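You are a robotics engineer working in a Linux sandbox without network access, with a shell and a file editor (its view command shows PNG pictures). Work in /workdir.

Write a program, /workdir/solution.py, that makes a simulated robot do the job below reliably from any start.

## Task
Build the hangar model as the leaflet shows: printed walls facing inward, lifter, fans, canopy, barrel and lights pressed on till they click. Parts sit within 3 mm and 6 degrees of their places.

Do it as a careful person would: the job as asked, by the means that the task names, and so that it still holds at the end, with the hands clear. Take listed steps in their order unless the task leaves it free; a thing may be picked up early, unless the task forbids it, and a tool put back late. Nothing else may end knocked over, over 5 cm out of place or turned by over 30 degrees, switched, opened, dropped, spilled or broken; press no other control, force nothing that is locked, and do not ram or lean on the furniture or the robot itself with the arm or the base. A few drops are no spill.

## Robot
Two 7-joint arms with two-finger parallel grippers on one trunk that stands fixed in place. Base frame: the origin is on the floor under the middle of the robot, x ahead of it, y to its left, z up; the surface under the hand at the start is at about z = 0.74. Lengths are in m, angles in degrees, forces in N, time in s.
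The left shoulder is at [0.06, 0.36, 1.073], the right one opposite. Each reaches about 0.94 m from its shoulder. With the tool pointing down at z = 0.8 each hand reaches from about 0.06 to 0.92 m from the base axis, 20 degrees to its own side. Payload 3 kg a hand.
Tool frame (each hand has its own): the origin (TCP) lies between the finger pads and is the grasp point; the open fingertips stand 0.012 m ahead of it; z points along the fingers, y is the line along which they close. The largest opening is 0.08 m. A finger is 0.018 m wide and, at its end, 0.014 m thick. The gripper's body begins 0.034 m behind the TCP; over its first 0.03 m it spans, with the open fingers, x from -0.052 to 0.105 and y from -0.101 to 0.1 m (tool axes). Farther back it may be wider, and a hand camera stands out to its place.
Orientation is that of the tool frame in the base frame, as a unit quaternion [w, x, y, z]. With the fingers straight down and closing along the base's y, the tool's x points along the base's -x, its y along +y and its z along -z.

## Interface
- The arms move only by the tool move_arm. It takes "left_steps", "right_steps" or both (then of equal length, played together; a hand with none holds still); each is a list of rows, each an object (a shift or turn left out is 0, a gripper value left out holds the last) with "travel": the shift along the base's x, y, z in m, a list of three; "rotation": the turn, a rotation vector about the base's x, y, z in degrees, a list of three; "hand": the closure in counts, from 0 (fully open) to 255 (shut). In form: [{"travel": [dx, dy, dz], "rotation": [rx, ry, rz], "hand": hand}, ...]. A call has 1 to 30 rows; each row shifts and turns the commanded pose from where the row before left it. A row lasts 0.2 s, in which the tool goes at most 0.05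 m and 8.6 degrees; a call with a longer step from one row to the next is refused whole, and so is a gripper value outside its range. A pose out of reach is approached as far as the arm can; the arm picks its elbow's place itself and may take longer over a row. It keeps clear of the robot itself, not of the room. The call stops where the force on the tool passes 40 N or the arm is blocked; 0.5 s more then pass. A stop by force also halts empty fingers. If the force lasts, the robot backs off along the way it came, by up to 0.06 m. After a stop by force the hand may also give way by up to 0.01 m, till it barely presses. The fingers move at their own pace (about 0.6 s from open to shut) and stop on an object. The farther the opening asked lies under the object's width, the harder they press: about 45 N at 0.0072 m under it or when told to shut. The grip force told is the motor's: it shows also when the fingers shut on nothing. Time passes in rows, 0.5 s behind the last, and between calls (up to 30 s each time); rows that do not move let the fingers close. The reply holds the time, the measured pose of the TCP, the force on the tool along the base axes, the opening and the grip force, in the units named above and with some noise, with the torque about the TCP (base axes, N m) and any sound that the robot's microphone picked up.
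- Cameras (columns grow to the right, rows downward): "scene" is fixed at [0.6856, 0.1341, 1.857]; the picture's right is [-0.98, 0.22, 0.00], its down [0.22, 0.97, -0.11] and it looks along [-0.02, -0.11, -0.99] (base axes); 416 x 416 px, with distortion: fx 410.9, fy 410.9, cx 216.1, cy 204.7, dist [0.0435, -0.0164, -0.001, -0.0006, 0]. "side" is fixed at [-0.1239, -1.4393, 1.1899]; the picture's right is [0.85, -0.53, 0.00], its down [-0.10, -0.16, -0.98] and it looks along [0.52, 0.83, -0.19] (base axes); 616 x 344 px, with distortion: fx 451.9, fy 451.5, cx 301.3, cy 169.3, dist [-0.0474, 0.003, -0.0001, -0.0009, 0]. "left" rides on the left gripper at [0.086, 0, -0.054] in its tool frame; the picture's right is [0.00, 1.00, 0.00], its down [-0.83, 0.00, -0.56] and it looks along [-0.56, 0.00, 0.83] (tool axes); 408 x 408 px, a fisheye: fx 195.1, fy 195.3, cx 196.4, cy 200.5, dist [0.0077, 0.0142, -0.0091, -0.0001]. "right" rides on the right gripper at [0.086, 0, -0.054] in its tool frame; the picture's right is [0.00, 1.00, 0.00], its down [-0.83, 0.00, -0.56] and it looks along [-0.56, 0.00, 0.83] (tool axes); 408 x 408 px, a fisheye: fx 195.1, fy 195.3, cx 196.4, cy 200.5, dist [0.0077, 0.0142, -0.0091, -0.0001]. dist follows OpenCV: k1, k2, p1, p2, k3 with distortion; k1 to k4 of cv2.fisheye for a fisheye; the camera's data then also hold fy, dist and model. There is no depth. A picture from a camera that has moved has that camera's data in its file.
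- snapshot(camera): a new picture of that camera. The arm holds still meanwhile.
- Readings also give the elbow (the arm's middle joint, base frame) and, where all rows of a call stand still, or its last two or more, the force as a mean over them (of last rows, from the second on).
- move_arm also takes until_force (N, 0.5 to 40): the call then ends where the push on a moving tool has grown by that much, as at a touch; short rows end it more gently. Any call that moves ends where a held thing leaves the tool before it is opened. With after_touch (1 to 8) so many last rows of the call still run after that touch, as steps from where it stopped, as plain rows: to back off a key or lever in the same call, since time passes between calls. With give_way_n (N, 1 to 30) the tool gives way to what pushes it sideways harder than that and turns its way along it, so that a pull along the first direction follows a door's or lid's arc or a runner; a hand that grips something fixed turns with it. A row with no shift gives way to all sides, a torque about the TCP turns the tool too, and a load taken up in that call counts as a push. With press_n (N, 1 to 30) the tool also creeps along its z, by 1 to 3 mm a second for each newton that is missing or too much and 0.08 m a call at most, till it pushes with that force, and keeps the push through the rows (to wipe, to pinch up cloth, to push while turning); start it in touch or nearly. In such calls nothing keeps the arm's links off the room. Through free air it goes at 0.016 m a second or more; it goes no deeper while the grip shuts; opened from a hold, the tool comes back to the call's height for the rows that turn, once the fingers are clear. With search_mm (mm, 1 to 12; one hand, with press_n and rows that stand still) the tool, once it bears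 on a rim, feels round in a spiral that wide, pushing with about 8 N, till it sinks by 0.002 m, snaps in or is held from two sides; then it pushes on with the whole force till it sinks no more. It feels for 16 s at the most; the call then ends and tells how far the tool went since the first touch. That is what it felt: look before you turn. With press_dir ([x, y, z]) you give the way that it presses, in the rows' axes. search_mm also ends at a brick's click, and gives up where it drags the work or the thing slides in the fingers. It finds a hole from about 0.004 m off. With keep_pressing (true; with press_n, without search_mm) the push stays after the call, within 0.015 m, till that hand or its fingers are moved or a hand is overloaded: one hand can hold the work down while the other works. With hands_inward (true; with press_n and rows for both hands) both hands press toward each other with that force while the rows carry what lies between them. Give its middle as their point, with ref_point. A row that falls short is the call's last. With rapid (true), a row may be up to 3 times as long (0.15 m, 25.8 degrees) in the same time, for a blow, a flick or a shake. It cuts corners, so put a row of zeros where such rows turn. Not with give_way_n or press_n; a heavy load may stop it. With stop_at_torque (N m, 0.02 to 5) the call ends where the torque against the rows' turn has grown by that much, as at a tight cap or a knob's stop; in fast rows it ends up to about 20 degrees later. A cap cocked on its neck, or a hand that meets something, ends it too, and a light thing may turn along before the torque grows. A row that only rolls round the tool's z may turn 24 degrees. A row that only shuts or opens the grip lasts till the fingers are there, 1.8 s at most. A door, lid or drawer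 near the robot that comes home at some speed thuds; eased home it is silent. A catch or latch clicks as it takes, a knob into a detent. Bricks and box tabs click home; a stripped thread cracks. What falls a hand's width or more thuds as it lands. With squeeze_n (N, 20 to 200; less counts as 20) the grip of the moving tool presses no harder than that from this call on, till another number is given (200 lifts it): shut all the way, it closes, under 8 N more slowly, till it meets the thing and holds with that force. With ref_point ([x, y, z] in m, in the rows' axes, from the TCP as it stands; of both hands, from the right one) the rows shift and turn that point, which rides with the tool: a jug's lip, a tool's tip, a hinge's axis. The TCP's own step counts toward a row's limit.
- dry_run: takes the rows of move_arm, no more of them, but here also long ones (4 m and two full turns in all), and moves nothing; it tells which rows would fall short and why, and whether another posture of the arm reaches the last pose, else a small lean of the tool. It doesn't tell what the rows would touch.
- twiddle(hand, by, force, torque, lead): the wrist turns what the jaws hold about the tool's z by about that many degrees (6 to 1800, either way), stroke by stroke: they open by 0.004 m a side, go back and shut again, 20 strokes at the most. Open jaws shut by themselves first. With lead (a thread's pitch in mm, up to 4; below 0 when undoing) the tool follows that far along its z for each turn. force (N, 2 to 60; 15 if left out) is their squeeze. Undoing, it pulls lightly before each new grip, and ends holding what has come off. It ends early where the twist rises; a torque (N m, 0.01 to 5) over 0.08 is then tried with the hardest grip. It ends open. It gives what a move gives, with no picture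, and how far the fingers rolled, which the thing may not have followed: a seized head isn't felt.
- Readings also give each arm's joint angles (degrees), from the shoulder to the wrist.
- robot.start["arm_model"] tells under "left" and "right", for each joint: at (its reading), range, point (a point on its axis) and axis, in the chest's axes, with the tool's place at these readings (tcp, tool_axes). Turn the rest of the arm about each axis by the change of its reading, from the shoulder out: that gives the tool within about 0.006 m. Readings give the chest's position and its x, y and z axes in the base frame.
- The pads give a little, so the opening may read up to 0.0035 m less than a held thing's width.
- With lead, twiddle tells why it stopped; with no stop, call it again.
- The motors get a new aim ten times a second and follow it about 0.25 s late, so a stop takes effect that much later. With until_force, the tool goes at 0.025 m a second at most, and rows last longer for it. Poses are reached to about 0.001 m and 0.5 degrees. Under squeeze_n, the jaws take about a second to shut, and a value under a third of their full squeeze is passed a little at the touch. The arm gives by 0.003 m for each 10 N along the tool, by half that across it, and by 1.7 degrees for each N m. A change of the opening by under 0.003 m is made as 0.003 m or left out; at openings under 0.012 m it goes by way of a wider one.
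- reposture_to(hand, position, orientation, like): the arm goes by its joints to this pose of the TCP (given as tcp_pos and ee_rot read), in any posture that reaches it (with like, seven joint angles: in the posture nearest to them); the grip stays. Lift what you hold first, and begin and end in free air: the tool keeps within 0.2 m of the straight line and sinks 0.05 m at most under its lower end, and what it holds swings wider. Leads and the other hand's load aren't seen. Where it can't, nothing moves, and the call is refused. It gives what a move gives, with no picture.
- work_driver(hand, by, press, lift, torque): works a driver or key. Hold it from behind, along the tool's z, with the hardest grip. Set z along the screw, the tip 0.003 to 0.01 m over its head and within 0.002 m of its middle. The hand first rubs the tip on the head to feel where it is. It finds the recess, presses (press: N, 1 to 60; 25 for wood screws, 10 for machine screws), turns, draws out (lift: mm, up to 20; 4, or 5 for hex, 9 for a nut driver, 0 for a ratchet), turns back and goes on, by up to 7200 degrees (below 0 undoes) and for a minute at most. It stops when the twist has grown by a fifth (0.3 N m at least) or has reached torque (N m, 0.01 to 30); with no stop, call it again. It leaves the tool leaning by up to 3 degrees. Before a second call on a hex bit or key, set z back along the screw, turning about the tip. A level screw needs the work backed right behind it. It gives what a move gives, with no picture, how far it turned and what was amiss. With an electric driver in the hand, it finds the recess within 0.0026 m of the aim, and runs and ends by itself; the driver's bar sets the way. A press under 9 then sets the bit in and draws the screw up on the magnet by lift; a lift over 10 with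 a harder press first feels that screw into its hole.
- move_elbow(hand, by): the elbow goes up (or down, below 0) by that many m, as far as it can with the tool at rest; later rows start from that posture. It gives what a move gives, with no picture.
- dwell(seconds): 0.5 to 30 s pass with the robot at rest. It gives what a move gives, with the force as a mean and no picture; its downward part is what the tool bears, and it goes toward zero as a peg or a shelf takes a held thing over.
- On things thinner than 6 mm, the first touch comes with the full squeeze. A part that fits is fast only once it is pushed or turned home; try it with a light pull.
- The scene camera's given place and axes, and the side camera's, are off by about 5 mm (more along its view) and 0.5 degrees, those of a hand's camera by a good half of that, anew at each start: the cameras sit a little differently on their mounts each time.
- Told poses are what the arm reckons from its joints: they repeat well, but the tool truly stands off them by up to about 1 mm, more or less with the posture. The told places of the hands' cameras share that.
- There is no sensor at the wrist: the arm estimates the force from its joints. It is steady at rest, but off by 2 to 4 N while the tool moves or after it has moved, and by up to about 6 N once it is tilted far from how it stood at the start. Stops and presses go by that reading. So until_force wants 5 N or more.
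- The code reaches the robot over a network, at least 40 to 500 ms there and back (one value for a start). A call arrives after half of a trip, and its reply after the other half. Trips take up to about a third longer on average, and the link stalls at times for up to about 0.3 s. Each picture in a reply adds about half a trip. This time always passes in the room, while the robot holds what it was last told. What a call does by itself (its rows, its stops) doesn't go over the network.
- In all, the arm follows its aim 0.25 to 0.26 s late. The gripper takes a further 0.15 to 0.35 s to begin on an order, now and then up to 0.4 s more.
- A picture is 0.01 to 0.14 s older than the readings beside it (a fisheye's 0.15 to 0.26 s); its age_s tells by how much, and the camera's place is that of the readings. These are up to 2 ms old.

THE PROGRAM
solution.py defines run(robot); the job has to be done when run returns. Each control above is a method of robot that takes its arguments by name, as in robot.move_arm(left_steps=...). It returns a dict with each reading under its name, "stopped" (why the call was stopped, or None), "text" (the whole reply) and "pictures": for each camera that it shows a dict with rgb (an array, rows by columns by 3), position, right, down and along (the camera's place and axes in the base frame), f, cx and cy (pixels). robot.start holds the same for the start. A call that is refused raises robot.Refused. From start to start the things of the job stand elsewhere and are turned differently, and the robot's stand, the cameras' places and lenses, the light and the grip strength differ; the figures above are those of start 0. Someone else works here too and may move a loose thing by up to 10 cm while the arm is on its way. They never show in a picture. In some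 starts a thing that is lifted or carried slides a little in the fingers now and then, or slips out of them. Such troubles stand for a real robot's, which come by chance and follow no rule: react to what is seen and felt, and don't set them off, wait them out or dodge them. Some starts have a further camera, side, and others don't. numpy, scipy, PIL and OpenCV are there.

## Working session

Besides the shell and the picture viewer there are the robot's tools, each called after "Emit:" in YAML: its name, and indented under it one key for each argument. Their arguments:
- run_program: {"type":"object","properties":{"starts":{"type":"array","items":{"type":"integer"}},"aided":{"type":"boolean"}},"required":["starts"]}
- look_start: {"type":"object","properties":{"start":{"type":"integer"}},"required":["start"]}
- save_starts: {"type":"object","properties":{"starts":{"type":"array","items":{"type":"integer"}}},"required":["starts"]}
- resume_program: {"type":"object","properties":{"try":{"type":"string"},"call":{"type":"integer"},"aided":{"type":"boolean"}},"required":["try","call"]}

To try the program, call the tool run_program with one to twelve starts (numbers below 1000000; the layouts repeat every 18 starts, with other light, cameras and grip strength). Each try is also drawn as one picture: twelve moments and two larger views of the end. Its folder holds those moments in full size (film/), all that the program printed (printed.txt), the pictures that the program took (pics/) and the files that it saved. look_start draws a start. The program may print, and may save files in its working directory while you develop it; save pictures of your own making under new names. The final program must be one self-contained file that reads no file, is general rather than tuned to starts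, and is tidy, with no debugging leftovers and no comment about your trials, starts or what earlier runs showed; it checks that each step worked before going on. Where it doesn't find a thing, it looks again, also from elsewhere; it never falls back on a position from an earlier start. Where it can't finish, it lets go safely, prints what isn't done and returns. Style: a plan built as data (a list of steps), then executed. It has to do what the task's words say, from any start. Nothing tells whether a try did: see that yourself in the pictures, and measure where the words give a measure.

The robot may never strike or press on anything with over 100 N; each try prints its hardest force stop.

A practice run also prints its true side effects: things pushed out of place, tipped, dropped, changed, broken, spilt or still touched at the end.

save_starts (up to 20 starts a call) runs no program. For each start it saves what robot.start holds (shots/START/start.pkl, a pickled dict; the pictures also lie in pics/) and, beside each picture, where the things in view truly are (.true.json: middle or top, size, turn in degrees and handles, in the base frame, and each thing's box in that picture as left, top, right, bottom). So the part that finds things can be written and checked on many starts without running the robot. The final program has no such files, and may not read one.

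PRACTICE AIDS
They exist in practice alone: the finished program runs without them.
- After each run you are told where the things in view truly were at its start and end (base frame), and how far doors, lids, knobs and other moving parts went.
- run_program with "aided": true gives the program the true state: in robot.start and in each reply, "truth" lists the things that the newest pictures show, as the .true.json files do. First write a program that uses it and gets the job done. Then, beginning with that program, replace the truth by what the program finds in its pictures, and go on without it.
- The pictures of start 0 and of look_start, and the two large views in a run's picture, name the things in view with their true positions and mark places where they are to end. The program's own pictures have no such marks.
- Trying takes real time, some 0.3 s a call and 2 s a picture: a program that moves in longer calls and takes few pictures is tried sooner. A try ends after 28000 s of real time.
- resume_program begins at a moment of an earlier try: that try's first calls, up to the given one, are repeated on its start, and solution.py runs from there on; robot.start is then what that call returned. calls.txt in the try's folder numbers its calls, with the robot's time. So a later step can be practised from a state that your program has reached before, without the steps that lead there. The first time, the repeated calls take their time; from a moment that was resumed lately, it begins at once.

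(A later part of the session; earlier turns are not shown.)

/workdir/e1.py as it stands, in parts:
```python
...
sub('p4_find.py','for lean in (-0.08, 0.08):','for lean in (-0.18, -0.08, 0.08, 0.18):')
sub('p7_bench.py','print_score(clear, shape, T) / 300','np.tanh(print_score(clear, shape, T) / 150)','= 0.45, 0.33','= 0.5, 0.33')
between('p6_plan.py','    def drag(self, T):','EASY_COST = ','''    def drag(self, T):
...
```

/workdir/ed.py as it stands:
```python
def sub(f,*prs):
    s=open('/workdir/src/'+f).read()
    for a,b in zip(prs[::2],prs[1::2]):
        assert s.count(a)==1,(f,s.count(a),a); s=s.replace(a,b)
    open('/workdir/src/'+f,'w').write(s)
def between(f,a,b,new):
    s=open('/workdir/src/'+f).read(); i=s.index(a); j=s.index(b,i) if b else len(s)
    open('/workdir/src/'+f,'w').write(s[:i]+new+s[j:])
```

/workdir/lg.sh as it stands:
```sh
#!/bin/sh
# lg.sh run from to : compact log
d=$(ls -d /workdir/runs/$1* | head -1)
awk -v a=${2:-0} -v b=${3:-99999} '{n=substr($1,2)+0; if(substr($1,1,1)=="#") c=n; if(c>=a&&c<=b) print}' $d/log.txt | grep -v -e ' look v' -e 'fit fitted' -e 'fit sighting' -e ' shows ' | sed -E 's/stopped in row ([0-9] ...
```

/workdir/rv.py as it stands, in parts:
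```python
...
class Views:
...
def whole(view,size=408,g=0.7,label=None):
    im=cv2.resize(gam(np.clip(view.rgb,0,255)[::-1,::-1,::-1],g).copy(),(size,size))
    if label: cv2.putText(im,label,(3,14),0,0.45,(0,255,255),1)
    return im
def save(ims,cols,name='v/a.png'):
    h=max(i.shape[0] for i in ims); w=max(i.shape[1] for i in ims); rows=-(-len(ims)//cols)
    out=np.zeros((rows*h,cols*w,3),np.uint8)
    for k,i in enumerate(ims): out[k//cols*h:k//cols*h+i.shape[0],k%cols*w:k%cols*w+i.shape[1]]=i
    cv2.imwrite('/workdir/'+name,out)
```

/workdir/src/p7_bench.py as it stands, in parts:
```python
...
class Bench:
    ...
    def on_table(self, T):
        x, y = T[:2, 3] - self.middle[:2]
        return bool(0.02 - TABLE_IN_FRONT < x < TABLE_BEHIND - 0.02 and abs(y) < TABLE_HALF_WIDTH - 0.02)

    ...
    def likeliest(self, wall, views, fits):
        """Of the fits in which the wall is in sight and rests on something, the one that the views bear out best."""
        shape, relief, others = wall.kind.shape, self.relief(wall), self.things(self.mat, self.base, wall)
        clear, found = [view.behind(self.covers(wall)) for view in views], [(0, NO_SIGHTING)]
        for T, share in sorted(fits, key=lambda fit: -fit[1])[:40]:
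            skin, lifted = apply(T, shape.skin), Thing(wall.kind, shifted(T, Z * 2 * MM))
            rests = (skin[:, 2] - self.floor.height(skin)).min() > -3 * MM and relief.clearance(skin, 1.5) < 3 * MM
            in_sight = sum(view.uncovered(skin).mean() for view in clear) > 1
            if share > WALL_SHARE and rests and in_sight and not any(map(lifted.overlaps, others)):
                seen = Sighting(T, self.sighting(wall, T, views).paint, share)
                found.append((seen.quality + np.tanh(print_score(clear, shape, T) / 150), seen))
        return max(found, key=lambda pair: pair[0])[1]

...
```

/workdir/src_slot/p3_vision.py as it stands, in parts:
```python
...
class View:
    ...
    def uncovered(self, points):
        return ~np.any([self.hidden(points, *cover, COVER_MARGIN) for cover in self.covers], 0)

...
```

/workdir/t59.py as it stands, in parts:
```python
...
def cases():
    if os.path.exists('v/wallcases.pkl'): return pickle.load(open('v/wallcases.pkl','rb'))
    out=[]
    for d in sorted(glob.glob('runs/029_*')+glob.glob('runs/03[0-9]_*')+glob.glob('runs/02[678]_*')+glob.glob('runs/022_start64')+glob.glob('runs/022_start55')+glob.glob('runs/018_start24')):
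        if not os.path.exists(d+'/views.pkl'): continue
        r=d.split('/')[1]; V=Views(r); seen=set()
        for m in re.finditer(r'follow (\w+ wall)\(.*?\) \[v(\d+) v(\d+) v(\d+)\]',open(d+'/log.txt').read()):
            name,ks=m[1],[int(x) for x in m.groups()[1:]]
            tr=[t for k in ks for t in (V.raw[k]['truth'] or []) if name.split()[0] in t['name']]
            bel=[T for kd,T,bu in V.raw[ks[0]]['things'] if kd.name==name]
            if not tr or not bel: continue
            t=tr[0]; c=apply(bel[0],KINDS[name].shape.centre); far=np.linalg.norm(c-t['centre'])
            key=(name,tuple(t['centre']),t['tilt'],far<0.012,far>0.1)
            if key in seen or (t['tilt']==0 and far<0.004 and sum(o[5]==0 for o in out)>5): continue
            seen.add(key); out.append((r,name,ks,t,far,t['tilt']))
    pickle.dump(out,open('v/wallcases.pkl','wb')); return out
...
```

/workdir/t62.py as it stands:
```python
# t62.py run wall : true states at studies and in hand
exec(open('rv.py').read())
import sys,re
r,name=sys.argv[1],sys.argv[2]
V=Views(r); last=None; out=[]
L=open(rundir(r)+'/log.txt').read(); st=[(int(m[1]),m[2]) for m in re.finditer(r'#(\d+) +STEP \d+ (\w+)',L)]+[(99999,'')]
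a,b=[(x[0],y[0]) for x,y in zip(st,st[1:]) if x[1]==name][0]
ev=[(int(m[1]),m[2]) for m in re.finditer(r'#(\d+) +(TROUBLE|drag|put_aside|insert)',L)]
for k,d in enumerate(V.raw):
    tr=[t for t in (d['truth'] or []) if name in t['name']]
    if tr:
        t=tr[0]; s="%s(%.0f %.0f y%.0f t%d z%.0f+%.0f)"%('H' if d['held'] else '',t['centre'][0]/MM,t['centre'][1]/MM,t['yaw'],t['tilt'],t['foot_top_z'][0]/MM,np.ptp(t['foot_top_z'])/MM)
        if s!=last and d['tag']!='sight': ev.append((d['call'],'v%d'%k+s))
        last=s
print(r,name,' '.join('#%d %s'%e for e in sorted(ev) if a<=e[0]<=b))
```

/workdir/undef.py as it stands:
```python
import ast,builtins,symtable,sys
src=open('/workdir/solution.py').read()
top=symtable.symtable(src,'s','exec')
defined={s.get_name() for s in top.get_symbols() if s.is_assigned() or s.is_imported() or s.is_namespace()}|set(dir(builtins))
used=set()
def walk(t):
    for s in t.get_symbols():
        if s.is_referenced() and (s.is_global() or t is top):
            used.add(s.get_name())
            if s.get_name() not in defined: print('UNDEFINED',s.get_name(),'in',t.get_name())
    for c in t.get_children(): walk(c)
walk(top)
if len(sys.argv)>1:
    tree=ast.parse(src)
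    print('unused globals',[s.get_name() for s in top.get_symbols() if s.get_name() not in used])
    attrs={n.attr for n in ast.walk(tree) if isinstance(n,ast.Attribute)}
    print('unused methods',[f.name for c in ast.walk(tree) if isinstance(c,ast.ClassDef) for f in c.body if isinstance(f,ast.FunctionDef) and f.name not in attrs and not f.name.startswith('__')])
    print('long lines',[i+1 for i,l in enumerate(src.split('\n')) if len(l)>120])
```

```bash
cd /workdir && cp v/wallcases.pkl v/wallcases_old.pkl && python3 - <<'E'
src=open('t59.py').read()
src=src.replace("sorted(glob.glob('runs/029_*')","sorted(glob.glob('runs/029_*')+glob.glob('runs/03[0-9]_*')")
open('t59.py','w').write(src)
E
rm v/wallcases.pkl; cat > t58.py <<'E'
exec(open('t59.py').read().split("if __name__=='__main__':\n    C")[0])
C=cases(); print(len(C)); want=[]
for r,c in (('030_start64',257),('030_start64',1369),('030_start63',730),('030_start71',1172),('030_start61',282),('030_start77',468),('030_start77',840)):
    V=Views(r); want+=[i for i,x in enumerate(C) if x[0]==r and c-16<V.raw[x[2][0]]['call']<=c]
print(want); open('v/want.txt','w').write(str(want))
E
python3 t58.py; W=$(cat v/want.txt); (OMP_NUM_THREADS=1 python3 t59.py "$W[::2]" > v/w0.txt &  OMP_NUM_THREADS=1 python3 t59.py "$W[1::2]" > v/w1.txt; wait); sort -n v/w0.txt v/w1.txt; python3 t62.py 030_start77 door | cut -c1-1100;  python3 t62.py 030_start77 pipe | cut -c1-500
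```

```text
260
[149, 172, 148, 226, 70, 235, 249, 250]
70 3061 door v82 far  4 t 90 | True e1.5 ez0.0 t90 p0.57 e0.65 pr435 17s 
148 3063 wind v187 far  8 t 97 | True e7.0 ez1.7 t82 p0.29 e0.53 pr0 18s WRONG
149 3064 door v73 far 62 t 84 | True e1.0 ez0.5 t96 p0.33 e0.82 pr0 30s 
172 3064 wind v393 far 14 t 20 | True e0.7 ez0.6 t20 p0.49 e0.81 pr297 31s 
226 3071 wind v293 far 14 t 90 | False e14.4 ez0.0 t90 p0.14 e0.11 pr0 17s MISS
235 3077 door v124 far 75 t 90 | False e75.2 ez10.7 t80 p-0.83 e0.04 pr-150 14s MISS
249 3077 pipe v222 far 13 t 90 | True e0.6 ez0.0 t90 p0.49 e0.72 pr0 14s 
250 3077 pipe v225 far185 t 90 | False e185.2 ez87.4 t32 p0.29 e0.07 pr-190 14s MISS
030_start77 door #288 v84(746 285 y-90 t0 z756+68) #309 v90H(479 -64 y-135 t0 z760+69) #318 v91(478 -64 y-135 t0 z740+68) #339 v96(567 46 y-112 t71 z740+25) #359 drag #371 v103(543 -19 y-102 t90 z740+3) #396 v111H(476 -129 y-135 t90 z760+4) #405 v112(477 -128 y-135 t90 z740+3) #424 v117H(478 -129 y38 t90 z760+81) #434 v118(478 -127 y-90 t90 z740+81) #453 TROUBLE #459 v123(436 -126 y150 t90 z740+81) #468 TROUBLE #543 v153H(479 -126 y-135 t0 z761+68) #552 v154(454 -101 y-135 t90 z740+3) #576 TROUBLE #580 v162(453 -103 y-135 t90 z740+3) #606 v168H(478 -127 y173 t90 z760+80) #616 v169(446 -159 y45 t90 z740+3) #642 v177H(478 -64 y153 t90 z760+81) #652 v178(505 -92 y-45 t90 z740+3) #678 v186H(456 144 y-149 t90 z760+81) #688 v187(456 145 y90 t90 z740+81) #706 v192H(541 -45 y-90 t0 z760+69) #715 v193(540 -45 y-90 t1 z740+68) #729 insert #743 v200(781 -40 y-90 t0 z766+68)
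030_start77 pipe #743 v200(798 285 y-90 t0 z756+68) #769 v206(752 228 y-76 t90 z750+32) #796 v215H(457 145 y-45 t90 z755+9) #805 v216(457 145 y-45 t90 z740+3) #822 TROUBLE #826 v221(457 145 y-49 t90 z740+3) #840 TROUBLE #902 v249H(456 144 y140 t91 z759+81) #911 v250(424 112 y-135 t90 z740+3) #937 v258H(478 252 y156 t90 z759+81) #947 v259(448 222 y45 t90 z740+3) #973 v267H(496 124 y-92 t90 z760+81) #983 v268(496 123 y-90 t90 z740+81) #1004 v273H(539 80 y-90 t1 z760+69) #1013 v274(540 81 y-90 t0 z
```

```bash
cd /workdir && ./lg.sh 030_start77 826 840 140 | grep -E "follow|= "; python3 - <<'E'
from ed import *
sub('p7_bench.py','''            in_sight = sum(view.uncovered(skin).mean() for view in clear) > 1
''','''            in_sight = self.on_table(T) and sum(view.uncovered(skin).mean() for view in clear) > 1
''')
E
cat > t58.py <<'E'
exec(open('t59.py').read().split("if __name__=='__main__':\n    C")[0])
V=Views('030_start77'); save([whole(V[k],330,0.7,'v%d'%k) for k in (222,223,224)],3)
E
python3 t58.py
```

```text
#833 follow pipe wall(429.9 123.8 763.1 y128.7 t76.2) [v222 v223 v224]
#833 = True 11.1s
#840 follow pipe wall(341.0 9.4 755.8 y-82.6 t32.2) [v225 v226 v227]
#840 = False 9.8s
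```

View /workdir/v/a.png

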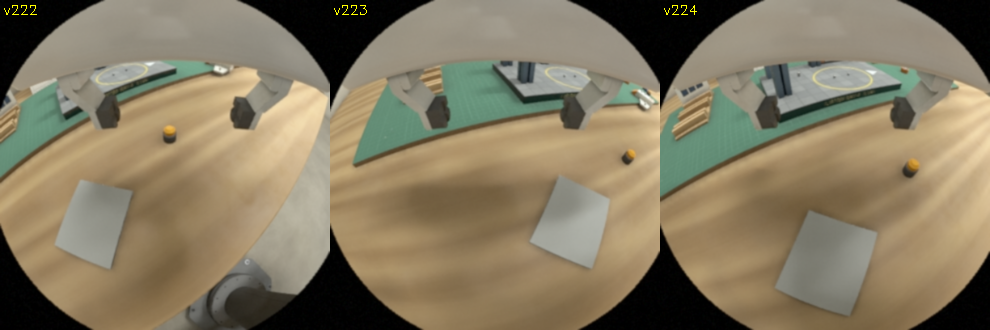

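```bash
cd /workdir && cat build.sh && wc -l src/*.py && ls runs | tail -20
```

```text
#!/bin/sh
# build.sh [final] | build.sh 'RESUME="runs/009_start1/state3.pkl"'
cd /workdir
cat src/p*.py > solution.py
if [ "$1" != final ]; then cat src/z_debug.py >> solution.py; echo "$1" >> solution.py; python3 undef.py; else python3 undef.py all; fi
   238 src/p1_geom.py
   186 src/p2_models.py
   224 src/p3_vision.py
   368 src/p4_find.py
   231 src/p5_arm.py
   319 src/p6_plan.py
   245 src/p7_bench.py
   562 src/p8_build.py
   133 src/z_debug.py
  2506 total
024_start56
025_start61
025_start63
025_start65
025_start66
025_start70
025_start71
025_start77
026_start64
027_start64
028_start64
029_start61
029_start63
029_start71
029_start77
030_start61
030_start63
030_start64
030_start71
030_start77
```

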